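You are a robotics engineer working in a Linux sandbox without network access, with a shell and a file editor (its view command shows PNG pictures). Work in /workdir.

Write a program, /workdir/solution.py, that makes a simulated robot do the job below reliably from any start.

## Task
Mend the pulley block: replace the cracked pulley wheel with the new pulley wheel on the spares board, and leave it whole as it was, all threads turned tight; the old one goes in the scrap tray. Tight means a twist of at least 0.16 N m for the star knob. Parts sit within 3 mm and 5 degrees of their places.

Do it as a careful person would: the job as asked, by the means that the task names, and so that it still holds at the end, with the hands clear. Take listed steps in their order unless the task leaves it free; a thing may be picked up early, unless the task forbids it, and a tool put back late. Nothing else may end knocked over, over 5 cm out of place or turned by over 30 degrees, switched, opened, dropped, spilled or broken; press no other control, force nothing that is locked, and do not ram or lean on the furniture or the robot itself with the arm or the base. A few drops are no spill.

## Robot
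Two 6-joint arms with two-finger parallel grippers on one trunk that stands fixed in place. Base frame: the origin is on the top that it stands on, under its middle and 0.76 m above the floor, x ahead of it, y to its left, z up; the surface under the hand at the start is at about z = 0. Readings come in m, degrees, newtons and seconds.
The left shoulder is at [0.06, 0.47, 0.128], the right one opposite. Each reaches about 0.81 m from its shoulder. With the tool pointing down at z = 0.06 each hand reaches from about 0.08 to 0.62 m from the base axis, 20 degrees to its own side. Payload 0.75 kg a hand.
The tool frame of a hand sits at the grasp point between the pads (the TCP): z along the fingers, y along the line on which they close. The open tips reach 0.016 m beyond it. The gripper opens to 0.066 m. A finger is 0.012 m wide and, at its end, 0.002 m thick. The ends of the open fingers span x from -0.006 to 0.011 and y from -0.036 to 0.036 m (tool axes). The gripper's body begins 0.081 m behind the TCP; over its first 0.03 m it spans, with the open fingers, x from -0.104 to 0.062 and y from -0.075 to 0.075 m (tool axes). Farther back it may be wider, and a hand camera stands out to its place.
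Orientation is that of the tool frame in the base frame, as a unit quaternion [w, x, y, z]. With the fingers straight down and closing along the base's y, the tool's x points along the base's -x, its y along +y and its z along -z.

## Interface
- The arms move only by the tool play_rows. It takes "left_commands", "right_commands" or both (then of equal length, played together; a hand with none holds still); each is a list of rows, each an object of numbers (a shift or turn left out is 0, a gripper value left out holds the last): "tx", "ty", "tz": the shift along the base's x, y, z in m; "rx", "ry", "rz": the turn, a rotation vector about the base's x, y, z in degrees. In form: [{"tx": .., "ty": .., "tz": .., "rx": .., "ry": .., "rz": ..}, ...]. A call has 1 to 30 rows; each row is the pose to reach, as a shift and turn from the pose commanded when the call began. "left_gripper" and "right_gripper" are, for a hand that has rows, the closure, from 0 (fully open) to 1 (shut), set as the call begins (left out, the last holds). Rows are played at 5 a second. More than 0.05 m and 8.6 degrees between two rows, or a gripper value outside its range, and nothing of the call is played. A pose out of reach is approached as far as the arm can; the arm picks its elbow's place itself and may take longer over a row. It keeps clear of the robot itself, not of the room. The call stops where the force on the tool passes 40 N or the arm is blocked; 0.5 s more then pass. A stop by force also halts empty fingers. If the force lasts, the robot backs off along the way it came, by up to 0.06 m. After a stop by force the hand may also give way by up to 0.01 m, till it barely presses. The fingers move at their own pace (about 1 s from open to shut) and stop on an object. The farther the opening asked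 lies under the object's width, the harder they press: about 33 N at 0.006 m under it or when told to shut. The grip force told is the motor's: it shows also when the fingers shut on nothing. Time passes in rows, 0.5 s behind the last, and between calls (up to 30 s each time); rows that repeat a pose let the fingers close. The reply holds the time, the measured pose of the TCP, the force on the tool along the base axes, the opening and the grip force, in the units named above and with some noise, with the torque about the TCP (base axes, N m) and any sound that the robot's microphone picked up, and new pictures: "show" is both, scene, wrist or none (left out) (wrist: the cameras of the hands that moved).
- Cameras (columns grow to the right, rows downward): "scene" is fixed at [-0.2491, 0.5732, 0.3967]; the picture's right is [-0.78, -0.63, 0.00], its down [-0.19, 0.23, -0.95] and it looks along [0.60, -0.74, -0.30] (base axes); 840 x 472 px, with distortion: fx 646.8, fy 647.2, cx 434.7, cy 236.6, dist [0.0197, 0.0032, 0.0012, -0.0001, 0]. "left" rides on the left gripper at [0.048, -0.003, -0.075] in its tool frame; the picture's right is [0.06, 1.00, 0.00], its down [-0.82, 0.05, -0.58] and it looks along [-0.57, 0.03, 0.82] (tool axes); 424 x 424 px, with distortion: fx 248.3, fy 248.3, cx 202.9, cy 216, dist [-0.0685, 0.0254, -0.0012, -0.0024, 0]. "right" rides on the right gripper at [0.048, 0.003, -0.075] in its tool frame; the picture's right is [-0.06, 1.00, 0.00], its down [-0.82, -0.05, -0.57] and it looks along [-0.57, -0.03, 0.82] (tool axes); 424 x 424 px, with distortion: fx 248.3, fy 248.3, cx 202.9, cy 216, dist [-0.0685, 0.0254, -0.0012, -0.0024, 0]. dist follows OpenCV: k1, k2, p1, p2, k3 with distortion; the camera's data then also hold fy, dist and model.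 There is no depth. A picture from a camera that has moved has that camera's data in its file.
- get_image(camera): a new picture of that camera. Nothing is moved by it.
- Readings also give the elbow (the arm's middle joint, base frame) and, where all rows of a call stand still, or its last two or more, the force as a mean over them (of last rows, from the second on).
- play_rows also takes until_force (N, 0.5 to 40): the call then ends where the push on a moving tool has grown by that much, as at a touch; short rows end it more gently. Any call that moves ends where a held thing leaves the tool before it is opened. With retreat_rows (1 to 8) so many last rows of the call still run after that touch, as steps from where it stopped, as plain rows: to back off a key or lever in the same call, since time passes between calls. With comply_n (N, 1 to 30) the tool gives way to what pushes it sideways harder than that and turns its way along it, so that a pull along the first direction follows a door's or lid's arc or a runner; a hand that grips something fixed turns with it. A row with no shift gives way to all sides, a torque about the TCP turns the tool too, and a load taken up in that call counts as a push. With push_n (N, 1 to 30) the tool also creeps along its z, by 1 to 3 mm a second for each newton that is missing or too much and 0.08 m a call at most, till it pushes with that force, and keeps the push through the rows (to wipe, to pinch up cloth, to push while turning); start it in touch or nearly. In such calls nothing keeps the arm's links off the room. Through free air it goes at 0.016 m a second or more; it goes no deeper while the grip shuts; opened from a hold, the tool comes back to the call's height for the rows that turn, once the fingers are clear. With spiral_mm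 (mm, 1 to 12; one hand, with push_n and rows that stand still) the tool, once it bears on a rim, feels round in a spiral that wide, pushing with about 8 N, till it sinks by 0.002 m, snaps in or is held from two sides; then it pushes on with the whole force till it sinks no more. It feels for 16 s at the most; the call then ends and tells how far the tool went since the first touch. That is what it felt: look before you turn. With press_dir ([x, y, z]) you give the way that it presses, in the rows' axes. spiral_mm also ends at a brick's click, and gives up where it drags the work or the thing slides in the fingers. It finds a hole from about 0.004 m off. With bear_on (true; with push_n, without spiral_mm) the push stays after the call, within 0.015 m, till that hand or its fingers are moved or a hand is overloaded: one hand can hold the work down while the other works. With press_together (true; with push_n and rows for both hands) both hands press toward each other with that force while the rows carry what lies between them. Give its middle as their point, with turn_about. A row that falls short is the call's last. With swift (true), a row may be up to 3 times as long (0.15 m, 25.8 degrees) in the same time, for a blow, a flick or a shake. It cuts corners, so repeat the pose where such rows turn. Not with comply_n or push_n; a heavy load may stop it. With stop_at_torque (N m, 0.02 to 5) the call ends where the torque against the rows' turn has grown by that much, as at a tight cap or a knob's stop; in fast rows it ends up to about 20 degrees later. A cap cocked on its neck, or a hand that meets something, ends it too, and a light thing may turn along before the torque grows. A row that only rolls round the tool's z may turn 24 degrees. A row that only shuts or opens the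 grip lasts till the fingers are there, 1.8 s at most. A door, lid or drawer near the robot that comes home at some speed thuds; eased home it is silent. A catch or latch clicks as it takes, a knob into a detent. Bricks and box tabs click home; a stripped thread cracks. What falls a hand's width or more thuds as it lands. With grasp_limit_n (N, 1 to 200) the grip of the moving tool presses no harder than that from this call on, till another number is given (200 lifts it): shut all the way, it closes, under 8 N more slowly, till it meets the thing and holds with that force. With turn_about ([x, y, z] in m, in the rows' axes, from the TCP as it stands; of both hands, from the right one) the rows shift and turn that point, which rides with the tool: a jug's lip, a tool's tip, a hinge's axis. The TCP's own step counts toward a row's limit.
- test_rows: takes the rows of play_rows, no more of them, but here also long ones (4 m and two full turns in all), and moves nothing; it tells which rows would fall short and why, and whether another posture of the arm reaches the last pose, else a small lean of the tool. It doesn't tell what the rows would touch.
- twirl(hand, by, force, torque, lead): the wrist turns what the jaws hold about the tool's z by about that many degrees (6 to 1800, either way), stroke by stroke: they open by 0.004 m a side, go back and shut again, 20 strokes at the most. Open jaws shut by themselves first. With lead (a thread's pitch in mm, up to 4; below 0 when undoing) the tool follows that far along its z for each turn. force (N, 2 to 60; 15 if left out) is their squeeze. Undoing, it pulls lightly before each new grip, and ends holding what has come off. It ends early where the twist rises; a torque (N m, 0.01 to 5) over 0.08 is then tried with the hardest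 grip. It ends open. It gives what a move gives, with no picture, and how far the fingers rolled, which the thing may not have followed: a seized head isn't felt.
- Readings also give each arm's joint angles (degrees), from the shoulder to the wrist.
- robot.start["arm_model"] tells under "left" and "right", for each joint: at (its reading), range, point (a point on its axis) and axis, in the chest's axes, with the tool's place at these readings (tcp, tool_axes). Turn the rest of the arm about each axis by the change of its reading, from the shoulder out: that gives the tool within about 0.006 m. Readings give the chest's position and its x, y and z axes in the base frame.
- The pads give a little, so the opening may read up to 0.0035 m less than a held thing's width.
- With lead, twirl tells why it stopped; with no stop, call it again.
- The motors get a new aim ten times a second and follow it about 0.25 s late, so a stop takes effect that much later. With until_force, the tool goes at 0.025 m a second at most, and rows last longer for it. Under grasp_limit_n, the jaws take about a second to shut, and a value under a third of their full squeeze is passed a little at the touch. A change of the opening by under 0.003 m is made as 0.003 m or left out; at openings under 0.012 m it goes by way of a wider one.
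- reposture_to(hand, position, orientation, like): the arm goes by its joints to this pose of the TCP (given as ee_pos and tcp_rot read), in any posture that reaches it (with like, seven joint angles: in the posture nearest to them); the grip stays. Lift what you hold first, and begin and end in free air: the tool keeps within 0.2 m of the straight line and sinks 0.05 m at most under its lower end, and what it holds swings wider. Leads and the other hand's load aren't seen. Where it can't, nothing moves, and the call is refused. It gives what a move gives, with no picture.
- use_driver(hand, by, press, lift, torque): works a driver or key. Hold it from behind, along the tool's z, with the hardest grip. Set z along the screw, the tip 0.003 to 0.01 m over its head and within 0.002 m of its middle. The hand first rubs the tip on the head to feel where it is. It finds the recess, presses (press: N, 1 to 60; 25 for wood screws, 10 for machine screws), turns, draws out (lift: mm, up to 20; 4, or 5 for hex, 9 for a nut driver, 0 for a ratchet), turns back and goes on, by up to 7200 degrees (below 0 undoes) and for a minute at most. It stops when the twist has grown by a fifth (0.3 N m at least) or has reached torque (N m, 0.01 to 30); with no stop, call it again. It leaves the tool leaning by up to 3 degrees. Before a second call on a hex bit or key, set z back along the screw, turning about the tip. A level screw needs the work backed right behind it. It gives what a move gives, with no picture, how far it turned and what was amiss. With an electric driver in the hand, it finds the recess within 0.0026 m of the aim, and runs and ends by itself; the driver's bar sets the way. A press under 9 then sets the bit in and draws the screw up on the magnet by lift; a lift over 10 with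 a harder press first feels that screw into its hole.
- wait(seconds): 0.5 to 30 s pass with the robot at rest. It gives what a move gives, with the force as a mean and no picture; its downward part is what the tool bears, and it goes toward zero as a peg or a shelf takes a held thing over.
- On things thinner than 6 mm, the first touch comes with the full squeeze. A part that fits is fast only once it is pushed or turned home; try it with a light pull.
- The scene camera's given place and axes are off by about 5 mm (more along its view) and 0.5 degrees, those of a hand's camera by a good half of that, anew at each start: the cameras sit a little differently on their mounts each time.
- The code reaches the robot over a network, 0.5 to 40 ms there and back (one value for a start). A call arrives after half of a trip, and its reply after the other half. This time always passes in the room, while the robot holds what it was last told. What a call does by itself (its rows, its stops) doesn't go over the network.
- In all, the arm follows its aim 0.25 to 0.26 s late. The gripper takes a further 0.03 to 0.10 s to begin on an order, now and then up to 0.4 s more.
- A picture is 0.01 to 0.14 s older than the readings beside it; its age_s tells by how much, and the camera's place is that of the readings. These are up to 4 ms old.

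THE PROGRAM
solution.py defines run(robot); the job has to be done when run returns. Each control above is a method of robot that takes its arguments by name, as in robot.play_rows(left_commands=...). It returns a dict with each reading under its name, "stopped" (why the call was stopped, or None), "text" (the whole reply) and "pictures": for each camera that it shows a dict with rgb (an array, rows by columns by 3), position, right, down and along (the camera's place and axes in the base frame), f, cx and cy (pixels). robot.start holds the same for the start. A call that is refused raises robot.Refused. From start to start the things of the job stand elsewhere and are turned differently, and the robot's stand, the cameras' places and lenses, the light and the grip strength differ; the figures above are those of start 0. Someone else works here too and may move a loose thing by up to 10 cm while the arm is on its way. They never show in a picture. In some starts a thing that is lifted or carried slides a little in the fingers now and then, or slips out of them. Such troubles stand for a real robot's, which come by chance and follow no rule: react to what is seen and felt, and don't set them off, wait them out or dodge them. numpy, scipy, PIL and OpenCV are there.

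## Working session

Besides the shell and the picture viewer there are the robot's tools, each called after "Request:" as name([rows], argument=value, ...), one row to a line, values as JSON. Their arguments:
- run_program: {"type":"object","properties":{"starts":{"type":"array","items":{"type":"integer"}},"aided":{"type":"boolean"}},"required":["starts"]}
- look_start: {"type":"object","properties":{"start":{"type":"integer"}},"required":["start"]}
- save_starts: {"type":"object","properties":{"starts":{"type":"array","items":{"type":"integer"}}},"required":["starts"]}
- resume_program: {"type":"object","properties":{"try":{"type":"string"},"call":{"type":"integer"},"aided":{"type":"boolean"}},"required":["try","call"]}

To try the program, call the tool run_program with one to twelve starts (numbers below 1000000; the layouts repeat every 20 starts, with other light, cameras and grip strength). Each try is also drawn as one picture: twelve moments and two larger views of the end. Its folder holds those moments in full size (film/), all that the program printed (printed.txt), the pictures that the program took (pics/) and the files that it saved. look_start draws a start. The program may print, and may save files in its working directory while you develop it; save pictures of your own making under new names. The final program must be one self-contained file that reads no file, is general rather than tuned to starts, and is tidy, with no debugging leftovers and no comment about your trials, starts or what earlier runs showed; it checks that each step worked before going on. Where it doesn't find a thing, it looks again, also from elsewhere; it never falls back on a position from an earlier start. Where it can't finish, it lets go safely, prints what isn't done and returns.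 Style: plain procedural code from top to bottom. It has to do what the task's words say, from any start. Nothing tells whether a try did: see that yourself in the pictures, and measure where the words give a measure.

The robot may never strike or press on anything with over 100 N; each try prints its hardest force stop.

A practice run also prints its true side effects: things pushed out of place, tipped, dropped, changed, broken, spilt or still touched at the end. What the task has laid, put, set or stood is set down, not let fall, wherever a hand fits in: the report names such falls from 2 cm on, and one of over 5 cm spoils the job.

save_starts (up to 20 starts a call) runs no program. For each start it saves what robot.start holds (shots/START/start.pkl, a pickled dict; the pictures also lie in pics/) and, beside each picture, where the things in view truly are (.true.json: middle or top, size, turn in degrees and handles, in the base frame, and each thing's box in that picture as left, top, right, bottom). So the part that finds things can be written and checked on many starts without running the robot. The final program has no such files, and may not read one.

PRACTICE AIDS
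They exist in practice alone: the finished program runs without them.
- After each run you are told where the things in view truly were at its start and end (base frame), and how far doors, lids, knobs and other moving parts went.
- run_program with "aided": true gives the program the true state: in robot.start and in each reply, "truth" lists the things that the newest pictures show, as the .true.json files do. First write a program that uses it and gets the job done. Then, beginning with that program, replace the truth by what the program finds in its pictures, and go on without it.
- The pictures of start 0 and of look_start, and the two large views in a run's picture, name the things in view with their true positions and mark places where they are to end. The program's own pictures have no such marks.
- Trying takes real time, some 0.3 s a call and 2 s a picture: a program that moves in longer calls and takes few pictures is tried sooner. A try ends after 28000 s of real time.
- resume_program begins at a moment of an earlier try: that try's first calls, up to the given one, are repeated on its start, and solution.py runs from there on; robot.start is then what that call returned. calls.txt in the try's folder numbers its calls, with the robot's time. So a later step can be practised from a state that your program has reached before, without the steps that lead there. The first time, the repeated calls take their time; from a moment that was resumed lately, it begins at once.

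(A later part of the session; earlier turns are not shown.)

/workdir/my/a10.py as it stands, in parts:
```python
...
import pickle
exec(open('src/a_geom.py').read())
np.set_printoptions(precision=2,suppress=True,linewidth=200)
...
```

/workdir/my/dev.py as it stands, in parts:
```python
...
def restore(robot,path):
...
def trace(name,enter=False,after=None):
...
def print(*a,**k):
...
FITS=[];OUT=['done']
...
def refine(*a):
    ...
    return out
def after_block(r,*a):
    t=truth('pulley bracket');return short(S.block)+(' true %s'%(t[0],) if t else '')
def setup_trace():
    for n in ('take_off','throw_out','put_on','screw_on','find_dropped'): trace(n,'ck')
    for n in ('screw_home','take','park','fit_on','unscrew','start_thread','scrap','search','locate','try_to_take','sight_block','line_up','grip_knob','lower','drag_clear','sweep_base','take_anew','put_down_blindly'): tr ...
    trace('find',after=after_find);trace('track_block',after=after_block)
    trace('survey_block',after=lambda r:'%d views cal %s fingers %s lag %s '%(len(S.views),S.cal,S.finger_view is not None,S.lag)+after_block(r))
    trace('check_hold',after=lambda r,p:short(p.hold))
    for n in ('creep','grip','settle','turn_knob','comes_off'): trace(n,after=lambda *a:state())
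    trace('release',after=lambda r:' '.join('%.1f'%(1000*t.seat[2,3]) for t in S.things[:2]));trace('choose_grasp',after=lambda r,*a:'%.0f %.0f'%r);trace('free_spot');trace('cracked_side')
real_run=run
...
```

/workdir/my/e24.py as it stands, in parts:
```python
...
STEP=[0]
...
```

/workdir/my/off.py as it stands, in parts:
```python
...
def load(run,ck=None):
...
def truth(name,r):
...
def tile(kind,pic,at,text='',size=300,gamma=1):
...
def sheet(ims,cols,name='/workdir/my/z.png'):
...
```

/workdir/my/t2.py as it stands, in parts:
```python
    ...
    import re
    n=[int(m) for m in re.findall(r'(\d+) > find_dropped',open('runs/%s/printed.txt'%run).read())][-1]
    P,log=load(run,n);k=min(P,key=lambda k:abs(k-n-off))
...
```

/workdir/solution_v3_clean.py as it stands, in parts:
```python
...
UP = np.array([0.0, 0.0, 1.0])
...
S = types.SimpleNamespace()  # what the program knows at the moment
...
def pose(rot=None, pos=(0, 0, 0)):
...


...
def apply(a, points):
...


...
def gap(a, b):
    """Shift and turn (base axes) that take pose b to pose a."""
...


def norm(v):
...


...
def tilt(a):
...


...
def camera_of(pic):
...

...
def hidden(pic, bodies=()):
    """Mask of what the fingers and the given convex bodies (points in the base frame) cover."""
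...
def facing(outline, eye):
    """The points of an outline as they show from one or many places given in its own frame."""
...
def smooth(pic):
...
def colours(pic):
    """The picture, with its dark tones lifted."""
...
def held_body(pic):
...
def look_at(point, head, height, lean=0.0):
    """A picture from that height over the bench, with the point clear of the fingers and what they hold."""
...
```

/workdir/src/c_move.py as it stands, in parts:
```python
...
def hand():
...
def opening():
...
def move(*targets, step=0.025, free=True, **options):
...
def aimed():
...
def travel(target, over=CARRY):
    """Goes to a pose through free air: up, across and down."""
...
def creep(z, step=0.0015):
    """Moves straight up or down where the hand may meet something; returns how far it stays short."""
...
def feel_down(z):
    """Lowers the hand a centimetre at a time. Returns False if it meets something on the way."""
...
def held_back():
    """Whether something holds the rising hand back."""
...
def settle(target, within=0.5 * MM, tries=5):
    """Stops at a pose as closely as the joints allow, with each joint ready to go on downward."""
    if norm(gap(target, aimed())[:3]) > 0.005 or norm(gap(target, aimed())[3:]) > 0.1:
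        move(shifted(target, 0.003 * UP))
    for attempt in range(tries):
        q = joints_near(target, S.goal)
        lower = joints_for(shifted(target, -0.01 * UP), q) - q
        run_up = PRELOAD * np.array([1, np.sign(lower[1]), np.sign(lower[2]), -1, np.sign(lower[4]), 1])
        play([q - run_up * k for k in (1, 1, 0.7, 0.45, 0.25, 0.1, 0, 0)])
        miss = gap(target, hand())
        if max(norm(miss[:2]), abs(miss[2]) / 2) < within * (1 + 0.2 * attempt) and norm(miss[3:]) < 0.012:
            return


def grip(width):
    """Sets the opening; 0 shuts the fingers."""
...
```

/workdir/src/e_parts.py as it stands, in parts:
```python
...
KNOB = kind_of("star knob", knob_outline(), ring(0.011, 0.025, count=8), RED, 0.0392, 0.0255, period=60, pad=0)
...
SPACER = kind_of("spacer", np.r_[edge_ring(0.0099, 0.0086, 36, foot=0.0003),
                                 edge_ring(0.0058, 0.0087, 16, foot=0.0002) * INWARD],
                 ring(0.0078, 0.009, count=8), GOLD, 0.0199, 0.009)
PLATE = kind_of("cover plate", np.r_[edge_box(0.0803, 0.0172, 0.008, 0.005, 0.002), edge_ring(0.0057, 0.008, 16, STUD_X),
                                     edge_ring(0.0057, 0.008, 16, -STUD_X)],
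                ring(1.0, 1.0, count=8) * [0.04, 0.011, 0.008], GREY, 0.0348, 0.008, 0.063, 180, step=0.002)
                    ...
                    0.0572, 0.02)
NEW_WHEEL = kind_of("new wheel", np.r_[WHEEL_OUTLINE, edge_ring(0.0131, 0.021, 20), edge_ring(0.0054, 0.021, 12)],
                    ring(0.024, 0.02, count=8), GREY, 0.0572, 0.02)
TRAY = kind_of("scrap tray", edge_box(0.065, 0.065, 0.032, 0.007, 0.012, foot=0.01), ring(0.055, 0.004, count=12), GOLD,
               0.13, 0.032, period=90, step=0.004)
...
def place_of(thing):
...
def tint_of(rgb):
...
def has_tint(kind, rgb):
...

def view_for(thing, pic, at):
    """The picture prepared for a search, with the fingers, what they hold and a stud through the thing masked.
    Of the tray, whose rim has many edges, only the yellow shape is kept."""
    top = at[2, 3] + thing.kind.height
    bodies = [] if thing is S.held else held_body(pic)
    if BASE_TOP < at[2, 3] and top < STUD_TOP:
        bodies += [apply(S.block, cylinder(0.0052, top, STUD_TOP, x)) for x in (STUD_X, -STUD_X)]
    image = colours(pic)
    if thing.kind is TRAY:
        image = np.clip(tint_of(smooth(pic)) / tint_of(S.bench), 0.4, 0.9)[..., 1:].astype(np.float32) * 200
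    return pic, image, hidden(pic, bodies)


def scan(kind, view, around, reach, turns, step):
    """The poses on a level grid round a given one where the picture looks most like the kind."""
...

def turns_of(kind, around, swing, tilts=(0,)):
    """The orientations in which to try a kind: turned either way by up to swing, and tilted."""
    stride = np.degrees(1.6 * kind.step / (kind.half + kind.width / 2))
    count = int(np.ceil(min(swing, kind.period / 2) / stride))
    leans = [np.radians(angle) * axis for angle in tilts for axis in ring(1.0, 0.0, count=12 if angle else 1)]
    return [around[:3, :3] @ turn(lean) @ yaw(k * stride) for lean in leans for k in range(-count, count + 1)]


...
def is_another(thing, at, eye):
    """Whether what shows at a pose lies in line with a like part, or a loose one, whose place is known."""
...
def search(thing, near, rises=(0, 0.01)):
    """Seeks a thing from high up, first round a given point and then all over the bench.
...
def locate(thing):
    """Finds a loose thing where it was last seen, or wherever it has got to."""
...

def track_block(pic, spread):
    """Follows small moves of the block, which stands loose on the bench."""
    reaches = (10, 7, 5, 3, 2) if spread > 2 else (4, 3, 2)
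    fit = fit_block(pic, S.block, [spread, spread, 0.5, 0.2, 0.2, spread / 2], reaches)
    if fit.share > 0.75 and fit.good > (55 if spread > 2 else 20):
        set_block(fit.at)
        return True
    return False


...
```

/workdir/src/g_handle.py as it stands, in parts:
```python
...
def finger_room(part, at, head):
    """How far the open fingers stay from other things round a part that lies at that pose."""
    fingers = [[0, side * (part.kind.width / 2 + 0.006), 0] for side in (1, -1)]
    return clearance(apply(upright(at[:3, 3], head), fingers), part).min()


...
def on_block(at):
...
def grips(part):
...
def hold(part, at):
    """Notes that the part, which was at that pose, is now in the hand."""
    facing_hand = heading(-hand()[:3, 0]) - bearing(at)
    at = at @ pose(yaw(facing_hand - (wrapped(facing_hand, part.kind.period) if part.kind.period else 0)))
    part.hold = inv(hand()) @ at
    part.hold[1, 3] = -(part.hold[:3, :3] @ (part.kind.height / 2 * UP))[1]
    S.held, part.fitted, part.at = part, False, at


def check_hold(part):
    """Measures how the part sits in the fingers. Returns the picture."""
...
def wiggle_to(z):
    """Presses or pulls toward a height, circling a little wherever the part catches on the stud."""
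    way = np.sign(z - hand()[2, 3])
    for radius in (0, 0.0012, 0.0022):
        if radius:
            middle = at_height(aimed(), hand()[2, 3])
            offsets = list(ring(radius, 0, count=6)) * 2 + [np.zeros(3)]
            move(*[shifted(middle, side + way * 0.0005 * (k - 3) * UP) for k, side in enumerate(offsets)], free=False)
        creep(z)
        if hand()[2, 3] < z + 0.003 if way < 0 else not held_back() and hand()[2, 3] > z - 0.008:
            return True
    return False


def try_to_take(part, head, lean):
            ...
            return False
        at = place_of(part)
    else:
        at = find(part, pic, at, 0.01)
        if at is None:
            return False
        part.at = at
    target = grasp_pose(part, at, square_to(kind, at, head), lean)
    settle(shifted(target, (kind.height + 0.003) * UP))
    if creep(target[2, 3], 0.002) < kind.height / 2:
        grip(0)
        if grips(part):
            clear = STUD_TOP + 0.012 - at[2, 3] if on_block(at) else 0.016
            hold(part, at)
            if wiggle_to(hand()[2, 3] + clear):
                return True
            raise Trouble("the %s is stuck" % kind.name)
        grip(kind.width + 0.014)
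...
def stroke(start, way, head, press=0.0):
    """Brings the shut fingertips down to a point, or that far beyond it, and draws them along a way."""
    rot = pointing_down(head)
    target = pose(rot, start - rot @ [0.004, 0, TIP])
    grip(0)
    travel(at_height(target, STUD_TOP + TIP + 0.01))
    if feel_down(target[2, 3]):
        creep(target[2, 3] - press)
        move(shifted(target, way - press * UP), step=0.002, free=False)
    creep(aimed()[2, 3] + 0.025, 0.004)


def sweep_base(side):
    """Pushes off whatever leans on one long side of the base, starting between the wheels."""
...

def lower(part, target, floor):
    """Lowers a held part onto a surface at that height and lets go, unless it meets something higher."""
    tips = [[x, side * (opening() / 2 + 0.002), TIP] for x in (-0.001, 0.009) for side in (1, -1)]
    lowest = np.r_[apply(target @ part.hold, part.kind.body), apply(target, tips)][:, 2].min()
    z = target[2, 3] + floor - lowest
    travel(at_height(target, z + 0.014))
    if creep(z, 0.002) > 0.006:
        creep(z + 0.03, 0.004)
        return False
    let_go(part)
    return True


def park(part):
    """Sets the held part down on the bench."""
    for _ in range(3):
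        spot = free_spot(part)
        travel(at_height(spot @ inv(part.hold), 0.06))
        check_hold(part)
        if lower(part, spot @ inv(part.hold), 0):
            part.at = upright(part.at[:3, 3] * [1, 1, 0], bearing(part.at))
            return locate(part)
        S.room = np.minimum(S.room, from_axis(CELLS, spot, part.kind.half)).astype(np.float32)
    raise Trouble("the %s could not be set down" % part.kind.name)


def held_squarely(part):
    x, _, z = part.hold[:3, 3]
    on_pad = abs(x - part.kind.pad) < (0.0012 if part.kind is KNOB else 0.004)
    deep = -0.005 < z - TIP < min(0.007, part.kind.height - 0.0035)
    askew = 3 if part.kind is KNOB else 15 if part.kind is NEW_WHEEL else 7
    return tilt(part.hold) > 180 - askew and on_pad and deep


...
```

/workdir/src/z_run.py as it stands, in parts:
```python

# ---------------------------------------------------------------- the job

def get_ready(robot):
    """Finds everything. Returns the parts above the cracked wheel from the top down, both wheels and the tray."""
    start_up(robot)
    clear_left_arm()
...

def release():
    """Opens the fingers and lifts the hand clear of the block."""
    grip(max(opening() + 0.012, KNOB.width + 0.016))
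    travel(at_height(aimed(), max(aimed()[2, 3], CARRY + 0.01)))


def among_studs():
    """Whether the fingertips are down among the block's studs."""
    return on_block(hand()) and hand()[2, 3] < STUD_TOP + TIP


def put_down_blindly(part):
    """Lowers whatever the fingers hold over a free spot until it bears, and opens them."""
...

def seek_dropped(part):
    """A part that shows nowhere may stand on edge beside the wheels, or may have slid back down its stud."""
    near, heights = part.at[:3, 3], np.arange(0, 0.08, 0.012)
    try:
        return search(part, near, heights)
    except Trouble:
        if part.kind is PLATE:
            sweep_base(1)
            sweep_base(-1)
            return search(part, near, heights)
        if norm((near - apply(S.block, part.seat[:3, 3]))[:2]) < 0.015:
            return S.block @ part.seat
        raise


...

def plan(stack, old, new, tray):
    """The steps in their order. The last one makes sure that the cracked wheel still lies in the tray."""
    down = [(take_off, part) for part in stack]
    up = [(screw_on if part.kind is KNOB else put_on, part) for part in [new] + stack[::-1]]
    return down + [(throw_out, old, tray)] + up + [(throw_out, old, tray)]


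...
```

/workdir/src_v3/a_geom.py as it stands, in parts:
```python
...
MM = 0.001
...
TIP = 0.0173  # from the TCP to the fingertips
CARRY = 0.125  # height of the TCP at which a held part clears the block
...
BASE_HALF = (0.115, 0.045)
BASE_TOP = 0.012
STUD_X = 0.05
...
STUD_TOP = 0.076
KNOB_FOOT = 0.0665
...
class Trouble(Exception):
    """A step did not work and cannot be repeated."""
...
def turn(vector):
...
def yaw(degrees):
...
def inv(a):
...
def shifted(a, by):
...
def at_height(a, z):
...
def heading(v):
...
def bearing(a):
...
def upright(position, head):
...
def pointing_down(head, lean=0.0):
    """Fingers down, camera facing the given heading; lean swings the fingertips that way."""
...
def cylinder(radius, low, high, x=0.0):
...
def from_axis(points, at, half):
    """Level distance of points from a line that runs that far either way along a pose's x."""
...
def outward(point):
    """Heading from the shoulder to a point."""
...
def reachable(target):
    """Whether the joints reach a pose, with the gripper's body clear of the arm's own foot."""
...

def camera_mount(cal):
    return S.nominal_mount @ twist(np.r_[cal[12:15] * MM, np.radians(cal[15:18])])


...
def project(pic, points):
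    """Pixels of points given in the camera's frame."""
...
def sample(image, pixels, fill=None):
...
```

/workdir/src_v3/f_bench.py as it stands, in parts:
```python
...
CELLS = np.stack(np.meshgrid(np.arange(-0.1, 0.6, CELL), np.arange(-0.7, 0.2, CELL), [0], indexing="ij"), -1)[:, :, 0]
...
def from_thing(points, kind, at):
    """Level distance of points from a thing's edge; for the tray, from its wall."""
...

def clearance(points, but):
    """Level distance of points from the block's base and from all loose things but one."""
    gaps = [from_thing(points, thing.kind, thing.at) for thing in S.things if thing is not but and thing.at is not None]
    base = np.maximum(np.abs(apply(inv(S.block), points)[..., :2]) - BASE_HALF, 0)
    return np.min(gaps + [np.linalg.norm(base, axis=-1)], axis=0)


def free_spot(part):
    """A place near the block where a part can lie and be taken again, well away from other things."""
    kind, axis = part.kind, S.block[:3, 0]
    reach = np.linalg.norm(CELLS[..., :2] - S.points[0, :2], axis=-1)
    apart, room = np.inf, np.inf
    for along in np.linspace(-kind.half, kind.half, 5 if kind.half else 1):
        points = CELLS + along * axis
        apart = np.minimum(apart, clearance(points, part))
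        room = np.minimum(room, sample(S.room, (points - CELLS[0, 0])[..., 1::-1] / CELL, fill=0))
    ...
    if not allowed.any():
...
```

```bash
cd /workdir && cat > my/t3.py <<'F'
exec(open('my/off.py').read())
ims=[]
for run,ck,idx,name in (('022_start1',322,6,'cracked pulley wheel'),('022_start17',284,5,'brass spacer'),('018_start38',416,None,'nylon washer')):
    P,log=load(run,ck);part=S.held;S.held=None;part.at=hand()@part.hold;kind=part.kind;near=part.at[:3,3]*[1,1,0]
    kind.face=kind.face*[1,1,0.5]
    for n in [k for k in sorted(P) if k>ck][:5]:
        pic=P[n];t0=time.time();eye=camera_of(pic)[:3,3]
        view=view_for(part,pic,pose())
        turns=turns_of(kind,pose(),0,(35,55,75,95))
        guesses=[at for rise in (0.01,0.04) for at in scan(kind,view,pose(None,near+rise*UP),0.08,turns,0.002)]
        fits=[refine(kind,view,at,6,10,(5,4,3,2,2)) for at in guesses]
        fits=[f for f in fits if not is_another(part,f.at,eye)]
        if not fits: print(n,'none');continue
        b=max(fits,key=lambda f:f.good);c=apply(b.at,[0,0,kind.height/2])
        t=min(truth(name,pic['reply']) or [([0,0,0],0,0)],key=lambda x:norm(c-x[0]))
        print(run,n,b.good,'%.2f'%b.share,'tilt %.0f'%tilt(b.at),t[2],np.round((t[0]-c)*1000),'%.1fs'%(time.time()-t0))
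        ims.append(tile(kind,pic,b.at,'%d %.2f'%(n,b.share),220))
sheet(ims,5)
F
python3 my/t3.py
```

```text
022_start1 327 57 0.59 tilt 54 52 [ 4.  3. -6.] 4.1s
022_start1 329 43 0.45 tilt 54 52 [ 6.  4. -5.] 3.2s
022_start1 331 66 0.69 tilt 49 52 [4. 4. 1.] 4.3s
022_start1 333 45 0.47 tilt 55 52 [ 6.  4. -7.] 3.2s
022_start1 335 64 0.67 tilt 52 52 [ 3.  3. -3.] 3.9s
022_start17 289 30 0.58 tilt 40 90 [  3. -10.  -2.] 0.5s
291 none
022_start17 293 39 0.75 tilt 62 90 [ 13.  -4. -34.] 0.6s
022_start17 295 28 0.54 tilt 62 90 [ 4. -7. -3.] 0.6s
022_start17 297 35 0.67 tilt 86 90 [  2.  -5. -33.] 0.6s
018_start38 421 34 0.57 tilt 30 90 [  6. -14.  56.] 3.1s
018_start38 423 33 0.55 tilt 56 90 [-13.  -4.  57.] 2.6s
018_start38 425 40 0.67 tilt 91 90 [-13.   3.  57.] 3.0s
018_start38 427 31 0.52 tilt 70 90 [-7. -6. 55.] 2.6s
018_start38 429 34 0.57 tilt 42 90 [ 9. -1. 57.] 3.2s
```

View /workdir/my/z.png

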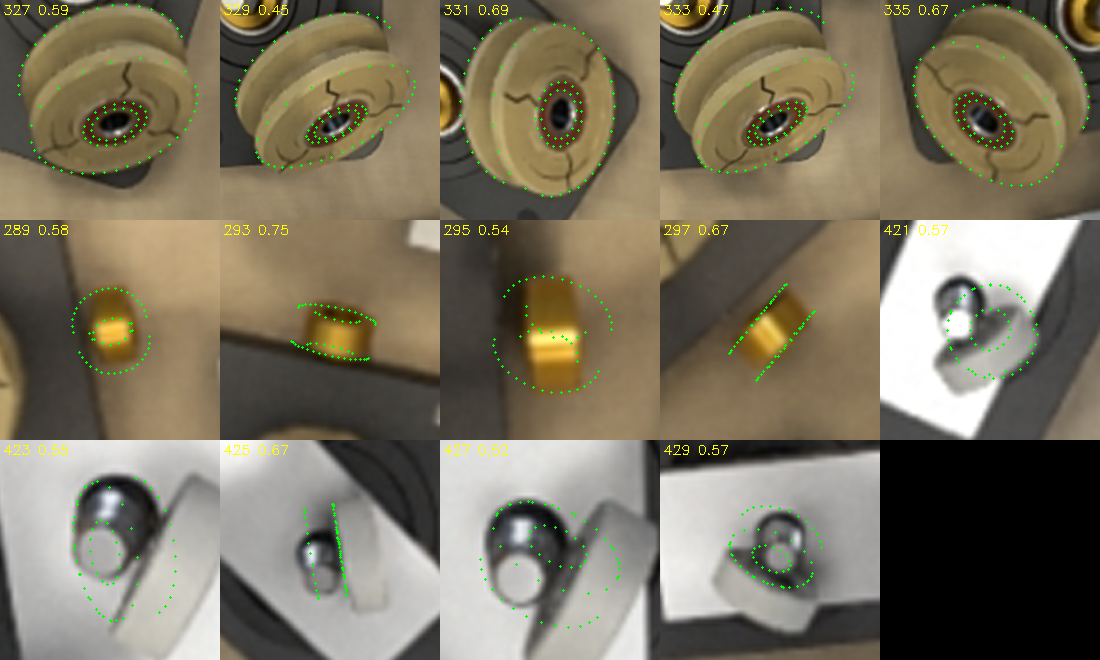

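```bash
cd /workdir && cat > my/ed.py <<'F'
def sub(f,a,b):
    s=open('/workdir/src/'+f).read();assert s.count(a)==1,(f,a,s.count(a));open('/workdir/src/'+f,'w').write(s.replace(a,b))
def between(f,a,b,new):
    s=open('/workdir/src/'+f).read();i=s.index(a);j=s.index(b,i) if b else len(s);open('/workdir/src/'+f,'w').write(s[:i]+new+s[j:])
F
python3 - <<'F'
exec(open('/workdir/my/ed.py').read())
between('e_parts.py','def view_for','def turns_of','''def studs_above(z):
    return [apply(S.block, cylinder(0.0052, z, STUD_TOP, x)) for x in (STUD_X, -STUD_X)]


def view_for(thing, pic, at):
    """The picture prepared for a search, with the fingers, what they hold and a stud through the thing masked.
    Of the tray, whose rim has many edges, only the yellow shape is kept."""
    top = at[2, 3] + thing.kind.height
    bodies = [] if thing is S.held else held_body(pic)
    if BASE_TOP < at[2, 3] and top < STUD_TOP:
        bodies += studs_above(top)
    image = colours(pic)
    if thing.kind is TRAY:
        image = np.clip(tint_of(smooth(pic)) / tint_of(S.bench), 0.4, 0.9)[..., 1:].astype(np.float32) * 200
    return pic, image, hidden(pic, bodies)


def likeness(kind, view, places, rot, step):
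    """How well the picture's edges agree with the kind's outline at each place, from 0 to 1."""
    pic, image, mask = view
    camera, outline = camera_of(pic), kind.outline[::1 + len(kind.outline) // 70]
    points = facing(outline, (camera[:3, 3] - places) @ rot)
    inner, outer = [project(pic, apply(inv(camera), places[:, None] + (points + side * outline[:, 6:9]) @ rot.T))
                    for side in (-0.6 * step, 0.6 * step)]
    clear = (sample(mask, inner, fill=1) == 0) & (sample(mask, outer, fill=1) == 0)
    change = np.linalg.norm(sample(image, outer) - sample(image, inner), axis=-1)
    return (change / (change + 25) * clear).sum(1) / np.maximum(clear.sum(1), 0.6 * len(outline))


def scan(kind, view, around, reach, turns, step):
    """The poses on a level grid round a given one where the picture looks most like the kind."""
    pic, _, mask = view
    rgb, from_base = smooth(pic), inv(camera_of(pic))
    line = np.arange(-int(reach / step), int(reach / step) + 1) * step
    middle, top = kind.height / 2 * UP, kind.height * UP
    middles = apply(around, middle) + np.stack(np.meshgrid(line, line, [0]), -1).reshape(-1, 3)
    found = []
    for rot in turns:
        grid = middles - rot @ middle
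        pixels = project(pic, apply(from_base, grid[:, None] + kind.face @ rot.T))
        clear = sample(mask, pixels, fill=1) == 0
        places = grid[(has_tint(kind, sample(rgb, pixels)) & clear).sum(1) >= np.maximum(2, 0.6 * clear.sum(1))]
        if len(places):
            score = likeness(kind, view, places, rot, step)
            found += [(score[i], pose(rot, places[i])) for i in np.argsort(-score)[:60]]
    peaks = []
    for _, at in sorted(found, key=lambda item: -item[0]):
        if len(peaks) < 4 and all(norm(apply(at, top) - apply(other, top)) > 1.5 * step for other in peaks):
            peaks.append(at)
    return peaks


''')
sub('e_parts.py','''def track_block(''','''def agree_on(kind, views, near):
    """The pose of a round part near a point on which most of the views agree, or None."""
    middle, found = kind.height / 2 * UP, []
    for view, rise, tilts in itertools.product(views, (0.005, 0.04), ((0,), (20, 40), (60, 75, 90))):
        for at in scan(kind, view, pose(None, near + rise * UP), 0.09, turns_of(kind, pose(), 0, tilts), 0.0022):
            at = refine(kind, view, at, 1, 8 if tilts[0] else 0.3, (4, 3, 2)).at
            ray = camera_of(view[0])[:3, 3] - apply(at, middle)
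            places = at[:3, 3] + np.outer(np.arange(middle[2], 0.09, MM) - apply(at, middle)[2], ray / ray[2])
            score = sum(likeness(kind, other, places, at[:3, :3], 0.002) for other in views)
            found.append((score.max(), pose(at[:3, :3], places[score.argmax()])))
    best, most = None, 0.55
    for _, at in sorted(found, key=lambda item: -item[0])[:12]:
        shares = sorted(refine(kind, view, at, 0.5, 2, (3, 2, 2)).good / len(kind.outline) for view in views)
        if np.mean(shares[1:]) > most:
            best, most = at, np.mean(shares[1:])
    return best


def inspect(part, near):
    """Looks for a round part from four sides, since one picture tells neither how high nor how steeply it lies."""
    near = near * [1, 1, 0]
    likes = [other for other in S.things if other.kind is part.kind and other is not part]
    bodies = studs_above(0.05) + [apply(place_of(other), part.kind.body) for other in likes]
    pics = [look_at(near, outward(near) + swing, 0.17, 18) for swing in (-110, -40, 40, 110)]
    return agree_on(part.kind, [(pic, colours(pic), hidden(pic, bodies)) for pic in pics], near)


def track_block(''')
between('f_bench.py','def clearance','def free_spot','''def clearance(points, but):
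    """Level distance of points from the base and from all things but one, as far as these reach higher."""
    base = np.maximum(np.abs(apply(inv(S.block), points)[..., :2]) - BASE_HALF, 0)
    gaps = [(np.linalg.norm(base, axis=-1), BASE_TOP)]
    for thing in S.things:
        for at in (thing.at, place_of(thing) if thing.fitted else None):
            if thing is not but and at is not None:
                gaps.append((from_thing(points, thing.kind, at), at[2, 3] + thing.kind.height))
    return np.min([np.where(points[..., 2] < top, apart, 1.0) for apart, top in gaps], axis=0)


''')
sub('g_handle.py','''    fingers = [[0, side * (part.kind.width / 2 + 0.006), 0] for side in (1, -1)]
''','''    fingers = [[0, side * (part.kind.width / 2 + out), up] for side in (1, -1)
               for out, up in ((0.006, 0.003), (0.014, 0.026))]
''')
sub('g_handle.py','''    facing_hand = heading(-hand()[:3, 0]) - bearing(at)
''','''    facing_hand = heading(hand()[:3, 1] @ at[:3, :3]) - 90
''')
sub('g_handle.py','''        creep(z)
        if hand()[2, 3] < z + 0.003 if way < 0 else not held_back() and hand()[2, 3] > z - 0.008:
            return True
''','''        short = creep(z)
        if way > 0 and short > 0.004 and not held_back():
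            creep(z + short)
        if short < 0.003 if way < 0 else not held_back() and hand()[2, 3] > z - 0.008:
            return True
''')
sub('g_handle.py','''    settle(shifted(target, (kind.height + 0.003) * UP))
    if creep''','''    if not part.fitted and on_block(at):
        move(at_height(target, aimed()[2, 3]))
        if not feel_down(target[2, 3] + kind.height):
            return False
    settle(shifted(target, (kind.height + 0.003) * UP))
    if creep''')
sub('c_move.py','''        if max(norm(miss[:2]), abs(miss[2]) / 2) < within * (1 + 0.2 * attempt) and norm(miss[3:]) < 0.012:
''','''        near = max(norm(miss[:2]), abs(miss[2]) / 2) < within * (1 + 0.2 * attempt) and norm(miss[3:]) < 0.012
        if near or S.stopped:
''')
sub('g_handle.py','''    rot = pointing_down(head)
    target = pose(rot, start - rot @ [0.004, 0, TIP])
''','''    ways = [pointing_down(head)] + [pointing_down(outward(start), lean) for lean in (0, 10, 20, 30)]
    target = first_reachable(pose(rot, start - rot @ [0.004, 0, TIP]) for rot in ways)
''')
sub('a_geom.py','''def camera_mount(''','''def first_reachable(targets):
    for target in targets:
        if reachable(target):
            return target
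    raise Trouble("a place lies out of the arm's reach")


def camera_mount(''')
between('g_handle.py','def park','def held_squarely','''def laying_pose(part, spot):
    """The hand's pose that puts the held part on a spot, as flat as a lean of 25 degrees allows."""
    fingers = inv(part.hold)[:3, 2]
    lean = np.degrees(np.arctan2(fingers[0], -fingers[2]))
    rest = turn([0, np.radians(lean - np.clip(lean, -25, 25)), 0])
    targets = [spot @ pose(yaw(head) @ rest) @ inv(part.hold) for head in (0, 180)]
    return max(targets, key=reachable)


def park(part):
    """Sets the held part down on the bench."""
    for _ in range(3):
        spot = free_spot(part)
        travel(at_height(laying_pose(part, spot), 0.06))
        check_hold(part)
        if lower(part, laying_pose(part, spot), 0):
            part.at = upright(part.at[:3, 3] * [1, 1, 0], bearing(part.at))
            return locate(part)
        S.room = np.minimum(S.room, from_axis(CELLS, spot, part.kind.half)).astype(np.float32)
    raise Trouble("the %s could not be set down" % part.kind.name)


def lay_flat(part):
    """Grips a round part that leans steeply or stands on edge, and tips it onto the bench."""
    kind, uphill = part.kind, heading(-part.at[:3, 2])
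    middle = apply(part.at, kind.height / 2 * UP)
    ways = [pointing_down(uphill + back, lean * side) for lean in (20, 0) for back, side in ((0, 1), (180, -1))]
    target = first_reachable(pose(rot, middle - rot @ [0.004, 0, TIP - kind.height / 2]) for rot in ways)
    grip(kind.width + 0.015)
    travel(at_height(target, CARRY))
    feel_down(target[2, 3])
    grip(0)
    if not grips(part):
        return release()
    hold(part, part.at)
    park(part)


''')
s=open('/workdir/src/z_run.py').read();i=s.index('def release');j=s.index('def among_studs');rel=s[i:j]
sub('z_run.py',rel,'')
sub('g_handle.py','def lower(',rel+'def lower(')
between('z_run.py','def seek_dropped','def plan','''def seek_plate(plate):
    """If the dropped plate shows nowhere, it may stand on edge beside the wheels."""
    try:
        return search(plate, plate.at[:3, 3], HEIGHTS)
    except Trouble:
        sweep_base(1)
        sweep_base(-1)
        return search(plate, plate.at[:3, 3], HEIGHTS)


def seek_round(part):
    """Finds a dropped wheel, washer or spacer, and lays it flat if need be."""
    for _ in range(4):
        at = inspect(part, part.at[:3, 3])
        if at is None:
            rough = search(part, part.at[:3, 3], HEIGHTS)
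            at = inspect(part, rough[:3, 3])
            at = rough if at is None else at
        if tilt(at) < 25:
            return at
        part.at = at
        lay_flat(part)
    raise Trouble("the %s could not be laid flat" % part.kind.name)


def find_dropped(part):
    """Finds a part that has left the pads, wherever it has come to lie."""
    part.at, part.fell, S.held = hand() @ part.hold, True, None
    if not among_studs():
        grip(0)
        if opening() > 0.004:
            put_down_blindly(part)
    release()
    if part.kind is KNOB:
        part.at = search(part, part.at[:3, 3], HEIGHTS)
    else:
        part.at = seek_plate(part) if part.kind is PLATE else seek_round(part)
    seen = inv(S.block) @ part.at
    off = seen[:3, 3] - part.seat[:3, 3]
    if part.kind is KNOB and norm(off[:2]) < 0.004 and seen[2, 3] > KNOB_FOOT - 0.004:
        part.fitted, part.at, part.seat = True, None, upright(part.seat[:3, 3] + off[2] * UP, bearing(seen))
    elif part.kind is not KNOB and norm(off[:2]) < 0.01 and abs(off[2]) < 0.006:
        part.fitted, part.at = True, None


def insist(step, part, *more):
    """Does a step, and does it anew if the part slips from the fingers on the way."""
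    for _ in range(6):
        try:
            if S.held:
                find_dropped(part)
            return step(part, *more)
        except Slipped as slip:
            print("%s; looking for it." % str(slip).capitalize())
    raise Trouble("the %s keeps slipping" % part.kind.name)


''')
sub('z_run.py','''# ---------------------------------------------------------------- the job
''','''# ---------------------------------------------------------------- the job

HEIGHTS = np.arange(0, 0.08, 0.012)  # at which a dropped part may lie

''')
s=open('/workdir/my/dev.py').read()
s=s.replace("'sweep_base',","'sweep_base','lay_flat',").replace("trace('find',after=after_find);","trace('find',after=after_find);trace('inspect',after=after_inspect);")
s=s.replace("def after_block","""def after_inspect(r,thing,*a):
    del FITS[:];t=truth(TRUE[thing.kind.name])
    if r is None or not t: return str(t)
    c=apply(r,[0,0,thing.kind.height/2]);b=min(t,key=lambda x:norm(c-x[0]));return 'true-est %s tilt %s'%(np.round((b[0]-c)*1000,1),b[2])
def after_block""")
open('/workdir/my/dev.py','w').write(s)
F
cat > my/r2.sh <<'F'
#!/bin/sh
# r2.sh : dev build that resumes at find_dropped checkpoints; picks the checkpoint by the robot's time
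cd /workdir; cat > my/res.py <<G
CASES=$1
def experiment(robot):
    def ready(robot):
        run,ck,step=min(CASES,key=lambda c:abs(pickle.load(open('/workdir/runs/%s/ck_%d.pkl'%c[:2],'rb'))['reply']['time_s']-robot.start['time_s']))
        restore(robot,'%s/ck_%d.pkl'%(run,ck));S.stopped=False;del S.things[9:-2]
        globals().update(plan=lambda *a:whole(*a)[step:step+1])
        return S.things[:6],S.things[6],S.things[-1],S.things[-2]
    whole=plan;args=ready(robot)
    globals().update(get_ready=lambda r:args)
    real_run(robot)
G
./mk.sh my/res.py
F
chmod +x my/r2.sh; my/r2.sh "[('022_start1',322,6),('022_start17',284,5),('018_start38',416,10),('022_start4',277,5),('022_start12',270,5),('022_start6',384,6),('022_start9',278,5),('018_start24',438,8)]"; grep -v '^ *$' runs/018_start38/printed.txt | grep -E '^[0-9]+ > ' | tail -5
```

```text
346 > put_on(cover plate)
364 > find_dropped(cover plate)
371 > put_on(cover plate)
396 > put_on(washer)
416 > find_dropped(washer)
```

Request:
resume_program(try="022_start1", call=322, aided=true)

```text
start 1: the program ran to its end; ended at 780 s after 48 calls; force stops 0; side effects: none; picture: runs/023_start1/film.png
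truly, at the start (base frame, m): pulley bracket middle [0.23, -0.156, 0.038], turned -111.0 degrees; pulley wheel middle [0.248, -0.109, 0.031], turned -111.0 degrees; nylon washer middle [0.248, -0.109, 0.062], turned -111.0 degrees; pulley wheel middle [0.268, -0.457, 0.019], turned -143.0 degrees; nylon washer middle [0.212, -0.202, 0.062], turned -111.0 degrees; cover plate middle [0.23, -0.156, 0.054], turned -111.0 degrees; star knob middle [0.248, -0.109, 0.079], turned -111.0 degrees; star knob middle [0.212, -0.202, 0.079], turned -111.0 degrees; cracked pulley wheel middle [0.212, -0.202, 0.031], turned -111.0 degrees; scrap top [0.265, 0.069, 0.004], turned -100.0 degrees; table box left latch middle [0.337, -0.577, 0.119], turned to 148.0 degrees (shut 0.0, open 150.0); spares board middle [0.309, -0.442, 0.011], turned -89.0 degrees; pulley block leaflet middle [0.501, -0.301, 0.133], turned -92.0 degrees; sports vest middle [0.52, 0.607, 0.037], its own corners (two of the hem, then the upper outer ends) [[0.314, 0.647, 0.002], [0.743, 0.584, 0.009], [0.613, 0.615, 0.041], [0.388, 0.648, 0.04]], the middle of its top edge [0.496, 0.621, 0.072], 30% lying open; shorts middle [0.539, 0.509, 0.01], its own corners (two of the hem, then the upper outer ends) [[0.277, 0.606, 0.002], [0.327, 0.375, 0.002], [0.792, 0.438, 0.014], [0.737, 0.636, 0.002]], the middle of its top edge [0.772, 0.52, 0.006], 49% lying open; tee shirt middle [0.536, 0.31, 0.022], its own corners (two of the hem, then the upper outer ends) [[0.791, 0.196, 0.003], [0.79, 0.359, 0.009], [0.446, 0.405, 0.035], [0.435, 0.203, 0.046]], the middle of its top edge [0.315, 0.314, 0.008], 34% lying open
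truly, at the end (base frame, m): pulley bracket middle [0.227, -0.159, 0.038], turned -111.0 degrees; brass spacer middle [0.245, -0.112, 0.046], turned -109.0 degrees; pulley wheel middle [0.245, -0.112, 0.031], turned -109.0 degrees; brass spacer middle [0.21, -0.205, 0.017], turned -111.0 degrees; brass spacer middle [0.1, -0.246, 0.005], turned -111.0 degrees; pulley wheel middle [0.268, -0.457, 0.019], turned -143.0 degrees; nylon washer middle [0.266, -0.303, 0.004], turned -111.0 degrees; cover plate middle [0.135, -0.134, 0.004], turned -111.0 degrees; star knob middle [0.321, -0.184, 0.013], turned -21.0 degrees; star knob middle [0.295, -0.248, 0.013], turned -21.0 degrees; cracked pulley wheel middle [0.237, -0.072, 0.041], turned -130.0 degrees; scrap top [0.265, 0.069, 0.004], turned -100.0 degrees; pulley block leaflet middle [0.501, -0.301, 0.133], turned -92.0 degrees; sports vest middle [0.52, 0.607, 0.037], its own corners (two of the hem, then the upper outer ends) [[0.314, 0.647, 0.002], [0.743, 0.584, 0.009], [0.613, 0.615, 0.041], [0.388, 0.648, 0.04]], the middle of its top edge [0.496, 0.621, 0.072], 30% lying open; shorts middle [0.539, 0.509, 0.01], its own corners (two of the hem, then the upper outer ends) [[0.277, 0.606, 0.002], [0.327, 0.375, 0.002], [0.792, 0.438, 0.014], [0.737, 0.636, 0.002]], the middle of its top edge [0.772, 0.52, 0.006], 49% lying open; spares board middle [0.309, -0.442, 0.011], turned -89.0 degrees
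truly, parts that move: table box left latch turns from 0 (shut) to 150 (open) degrees: 148 at the start, 148 to 148 on the way, 148 at the end
                                                                                                                                                                                                                                                                                                                                                                                                                                                                                                                                                                                                                                                                                                                                                                                                                                                                                                                                                                                                                                                                                                                                                                                                                                                                                                                                                                                                                                                                                                                                                                                                                                                                                                                                                                                                                                                                                                                                                                                                                                                                                                                                                                                                                                                                                                                                                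                                                                                                                                 
done Stopped: the cracked wheel was not found. Not done: throw out the cracked wheel.
calls 370 real 77 sim 780.3
```

Request:
resume_program(try="022_start17", call=284, aided=true)

```text
start 17: the program ran to its end; ended at 735 s after 66 calls; force stops 0; side effects: none; picture: runs/024_start17/film.png
truly, at the start (base frame, m): pulley bracket middle [0.328, -0.144, 0.038], turned -88.0 degrees; pulley wheel middle [0.326, -0.094, 0.031], turned -88.0 degrees; nylon washer middle [0.326, -0.094, 0.062], turned -88.0 degrees; pulley wheel middle [0.275, -0.431, 0.019], turned 159.0 degrees; nylon washer middle [0.33, -0.194, 0.062], turned -88.0 degrees; cover plate middle [0.328, -0.144, 0.054], turned -88.0 degrees; star knob middle [0.326, -0.094, 0.079], turned -88.0 degrees; star knob middle [0.33, -0.194, 0.079], turned -88.0 degrees; cracked pulley wheel middle [0.33, -0.194, 0.031], turned -88.0 degrees; scrap top [0.232, 0.089, 0.004], turned -73.0 degrees; scrap tray middle [0.232, 0.089, 0.016], turned -73.0 degrees; spares board middle [0.283, -0.379, 0.011], turned -106.0 degrees; pulley block leaflet middle [0.543, -0.173, 0.133], turned -99.0 degrees; table box left latch middle [0.287, -0.527, 0.119], turned to 148.0 degrees (shut 0.0, open 150.0); tee shirt middle [0.486, 0.36, 0.022], its own corners (two of the hem, then the upper outer ends) [[0.741, 0.246, 0.003], [0.741, 0.408, 0.009], [0.396, 0.455, 0.035], [0.385, 0.253, 0.046]], the middle of its top edge [0.265, 0.364, 0.008], 34% lying open
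truly, at the end (base frame, m): pulley bracket middle [0.322, -0.146, 0.038], turned -87.0 degrees; brass spacer middle [0.319, -0.096, 0.046], turned -87.0 degrees; pulley wheel middle [0.319, -0.096, 0.031], turned -87.0 degrees; nylon washer middle [0.153, -0.055, 0.004], turned -87.0 degrees; brass spacer middle [0.149, -0.216, 0.005], turned 4.0 degrees; pulley wheel middle [0.275, -0.431, 0.019], turned 159.0 degrees; nylon washer middle [0.172, -0.101, 0.004], turned -87.0 degrees; cover plate middle [0.221, -0.112, 0.004], turned -86.0 degrees; star knob middle [0.17, -0.161, 0.013], turned 2.0 degrees; star knob middle [0.199, -0.24, 0.013], turned 63.0 degrees; cracked pulley wheel middle [0.324, -0.196, 0.031], turned -87.0 degrees; scrap top [0.232, 0.089, 0.004], turned -73.0 degrees; spares board middle [0.283, -0.379, 0.011], turned -106.0 degrees; pulley block leaflet middle [0.543, -0.173, 0.133], turned -99.0 degrees; table box left latch middle [0.287, -0.527, 0.119], turned to 148.0 degrees (shut 0.0, open 150.0); tee shirt middle [0.486, 0.36, 0.022], its own corners (two of the hem, then the upper outer ends) [[0.741, 0.246, 0.003], [0.741, 0.408, 0.009], [0.396, 0.455, 0.035], [0.385, 0.253, 0.046]], the middle of its top edge [0.265, 0.364, 0.008], 34% lying open
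truly, parts that move: table box left latch turns from 0 (shut) to 150 (open) degrees: 148 at the start, 148 to 148 on the way, 148 at the end
                                                                                                                                                                                                                                                                                                                                                                                                                                                                                                                                                                                                                                                                                                                                                                                                                                                                                                                                                                                                                                                                                                                                                                                                                                                                                                                                                                                                                                                                                                                                                                                                                                                                                                                                                                                                                                                                                                                                                                                                                                                                                                                                                                                                                                                                                                                                                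                                                                                                                                        
done The pulley block is mended, and the cracked wheel lies in the scrap tray.
calls 350 real 73 sim 735.0
```

```bash
cd /workdir && grep -E 'inspect|lay_flat|check_hold|lower' runs/024_start17/printed.txt | cut -c1-170 | head -8; cat > my/t4.py <<'F'
exec(open('my/off.py').read())
import re
TRUE={'star knob':'star knob','washer':'nylon washer','spacer':'brass spacer','cover plate':'cover plate','cracked wheel':'cracked pulley wheel','new wheel':'pulley wheel'}
def cases(runs):
    for run in runs:
        txt=open('runs/%s/printed.txt'%run).read();first=None
        st,log=pickle.load(open('runs/%s/log.pkl'%run,'rb'))
        for m in re.finditer(r'(\d+) > find_dropped\((.*?)\)|(\d+) inspect\((.*?), \[(.*?)\]\)',txt):
            if m.group(1): ck=int(m.group(1));continue
            P,log=load(run,ck);part=S.held;S.held=None;n=int(m.group(3))
            pics=[P[k] for k in sorted(P) if k<=n][-4:]
            near=np.array([float(x) for x in m.group(5).split()])*[1,1,0]
            likes=[o for o in S.things if o.kind is part.kind and o is not part]
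            bodies=studs_above(0.05)+[apply(place_of(o),part.kind.body) for o in likes]
            ts=[t for p in pics for t in truth(TRUE[part.kind.name],p['reply']) if all(norm(np.array(t[0])-apply(place_of(o),[0,0,o.kind.height/2]))>.016 for o in likes) and not (part.kind is SPACER and abs(t[0][2]-.0165)<.001 and abs(abs(apply(inv(S.block),t[0])[0])-.05)<.015 and abs(apply(inv(S.block),t[0])[1])<.015)]
            yield run,n,part,[(p,colours(p),hidden(p,bodies)) for p in pics],near,min(ts,key=lambda t:norm((t[0]-near)[:2])) if ts else None
if __name__=='__main__':
  ims=[]
  src=open('src/e_parts.py').read();src=src[src.index('def agree_on'):src.index('def inspect')]
  exec(re.sub(r'None, 0\.\d+','None, 0',src).replace('return best','return best,most'))
  for run,n,part,views,near,t in cases(sys.argv[1:]):
    t0=time.time();at,most=agree_on(part.kind,views,near);kind=part.kind
    if at is None: print(run,n,kind.name,'none',t);continue
    c=apply(at,[0,0,kind.height/2])
    print(run,n,kind.name,'%.2f'%most,'z %.0f tilt %.0f'%(at[2,3]*1000,tilt(at)),t and (t[2],np.round((t[0]-c)*1000),round(1000*norm((t[0]-near)[:2]))),'%.0fs'%(time.time()-t0))
    ims+=[tile(kind,v[0],at,'%d'%n,150) for v in views]
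  sheet(ims,8)
F
python3 my/t4.py 023_start1 024_start17
```

```text
 296 inspect(spacer, [ 0.23 -0.2   0.11]) -> <[ 269.5 -193.1   10. ] y1 t83.7> true-est [ 5.  -8.7 -0.5] tilt 90
 296 > lay_flat(spacer)
   314 check_hold(spacer) -> pic <[-2.5  0.  16.8] y180 t110.7>
   314 > lower(spacer, <[ 144.7 -205.2   16.3] y-85 t155.0>, 0)
 328 inspect(spacer, [ 0.14 -0.21 -0.  ]) -> <[ 144.1 -209.4    0. ] y-0 t0.0> true-est [ 4.9 -5.6  0.5] tilt 0
  341 check_hold(spacer) -> pic <[ 3.   0.  18.9] y-180 t178.0>
  341 > lower(spacer, <[ 144.2 -207.2   18.9] y-85 t178.0>, 0)
023_start1 333 cracked wheel 0.39 z 7 tilt 19 (52, array([ 7.,  1., 25.]), 52) 20s
024_start17 296 spacer 0.63 z 10 tilt 84 (90, array([ 5., -9., -0.]), 40) 3s
024_start17 328 spacer 0.63 z 0 tilt 0 (0, array([ 5., -6.,  0.]), 10) 4s
```

View /workdir/my/z.png

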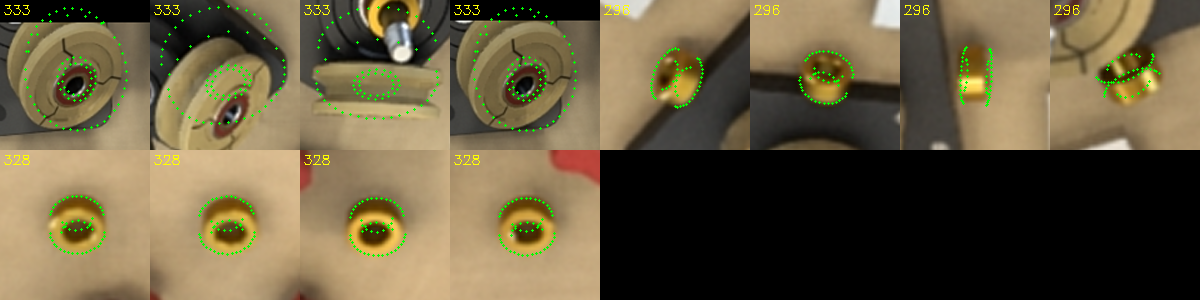

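```bash
cd /workdir && cat > my/t5.py <<'F'
__name__='x'
exec(open('my/t4.py').read())
for run,n,part,views,near,t in cases(['023_start1']):
    kind=part.kind;middle=kind.height/2*UP;found=[]
    for vi,rise,tilts in itertools.product(range(3),(0.005,0.04),((0,),(25,45),(65,90))):
        view=views[vi]
        for at in scan(kind,view,pose(None,near+rise*UP),0.09,turns_of(kind,pose(),0,tilts),0.0022):
            f=refine(kind,view,at,4,10 if tilts[0] else .3,(6,4,3,2));at=f.at
            ray=camera_of(view[0])[:3,3]-apply(at,middle)
            places=at[:3,3]+np.outer(np.arange(middle[2],0.09,MM)-apply(at,middle)[2],ray/ray[2])
            score=sum(likeness(kind,o,places,at[:3,:3],0.002) for o in views[:3])
            found.append((score.max(),pose(at[:3,:3],places[score.argmax()]),vi,f.share))
    for sc,at,vi,sh in sorted(found,key=lambda i:-i[0])[:7]:
        fs=[refine(kind,v,at,1,4,(4,3,2,2)) for v in views[:3]]
        print('%.2f'%sc,vi,'%.2f'%sh,'tilt %.0f'%tilt(at),np.round((t[0]-apply(at,middle))*1000),[(f.good,round(f.share,2)) for f in fs])
F
python3 my/t5.py
```

```text
1.28 2 0.34 tilt 0 [ 2. 10. 31.] [(29, 0.37), (28, 0.29), (24, 0.29)]
1.28 2 0.33 tilt 67 [-1. 12. 31.] [(27, 0.34), (36, 0.38), (14, 0.22)]
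1.26 2 0.33 tilt 45 [-3. 12. 28.] [(24, 0.31), (27, 0.28), (27, 0.39)]
1.25 2 0.42 tilt 89 [-5. 17. 25.] [(26, 0.35), (31, 0.32), (23, 0.32)]
1.25 2 0.41 tilt 0 [ 9. 12. 27.] [(15, 0.21), (33, 0.34), (23, 0.29)]
1.25 0 0.32 tilt 28 [ 4.  6. 27.] [(25, 0.31), (34, 0.35), (31, 0.36)]
1.24 2 0.39 tilt 90 [-17.  36. -11.] [(19, 0.43), (24, 0.38), (31, 0.38)]
```

```bash
cd /workdir && cat > my/t5.py <<'F'
__name__='x'
exec(open('my/t4.py').read())
P,log=load('022_start1',322);part=S.held;S.held=None;kind=part.kind;near=(hand()@part.hold)[:3,3]*[1,1,0];pic=P[331];view=view_for(part,pic,pose())
kind.face=kind.face*[1,1,.5]
fits=[refine(kind,view,at,6,10,(5,4,3,2,2)) for rise in (0.01,0.04) for at in scan(kind,view,pose(None,near+rise*UP),0.08,turns_of(kind,pose(),0,(35,55,75,95)),0.002)]
kind.face=kind.face*[1,1,2]
true=max(fits,key=lambda f:f.good).at
for run,n,part,views,near,t in cases(['023_start1']):
    ims=[]
    for v in views[:3]:
        f=refine(kind,v,true,2,4,(4,3,2,2));ims.append(tile(kind,v[0],f.at,'',250))
        px=project(v[0],apply(inv(camera_of(v[0]))@f.at,kind.face[None]))
        print(f.good,'%.2f'%f.share,np.round(gap(f.at,true)*1000),likeness(kind,v,true[None,:3,3],true[:3,:3],.002),likeness(kind,v,f.at[None,:3,3],f.at[:3,:3],.0022),has_tint(kind,sample(smooth(v[0]),px)).sum())
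    sheet(ims+[cv2.resize(views[0][0]['rgb'][...,::-1],(250,250))],4)
F
python3 my/t5.py
```

```text
51 0.61 [-0.  0.  1.  9.  5. -4.] [0.62] [0.63] 8
53 0.55 [  0.   1.  -1. -31.  15. -24.] [0.51] [0.56] 8
79 0.85 [ -0.   0.  -0. -50.   4. -16.] [0.17] [0.18] 8
```

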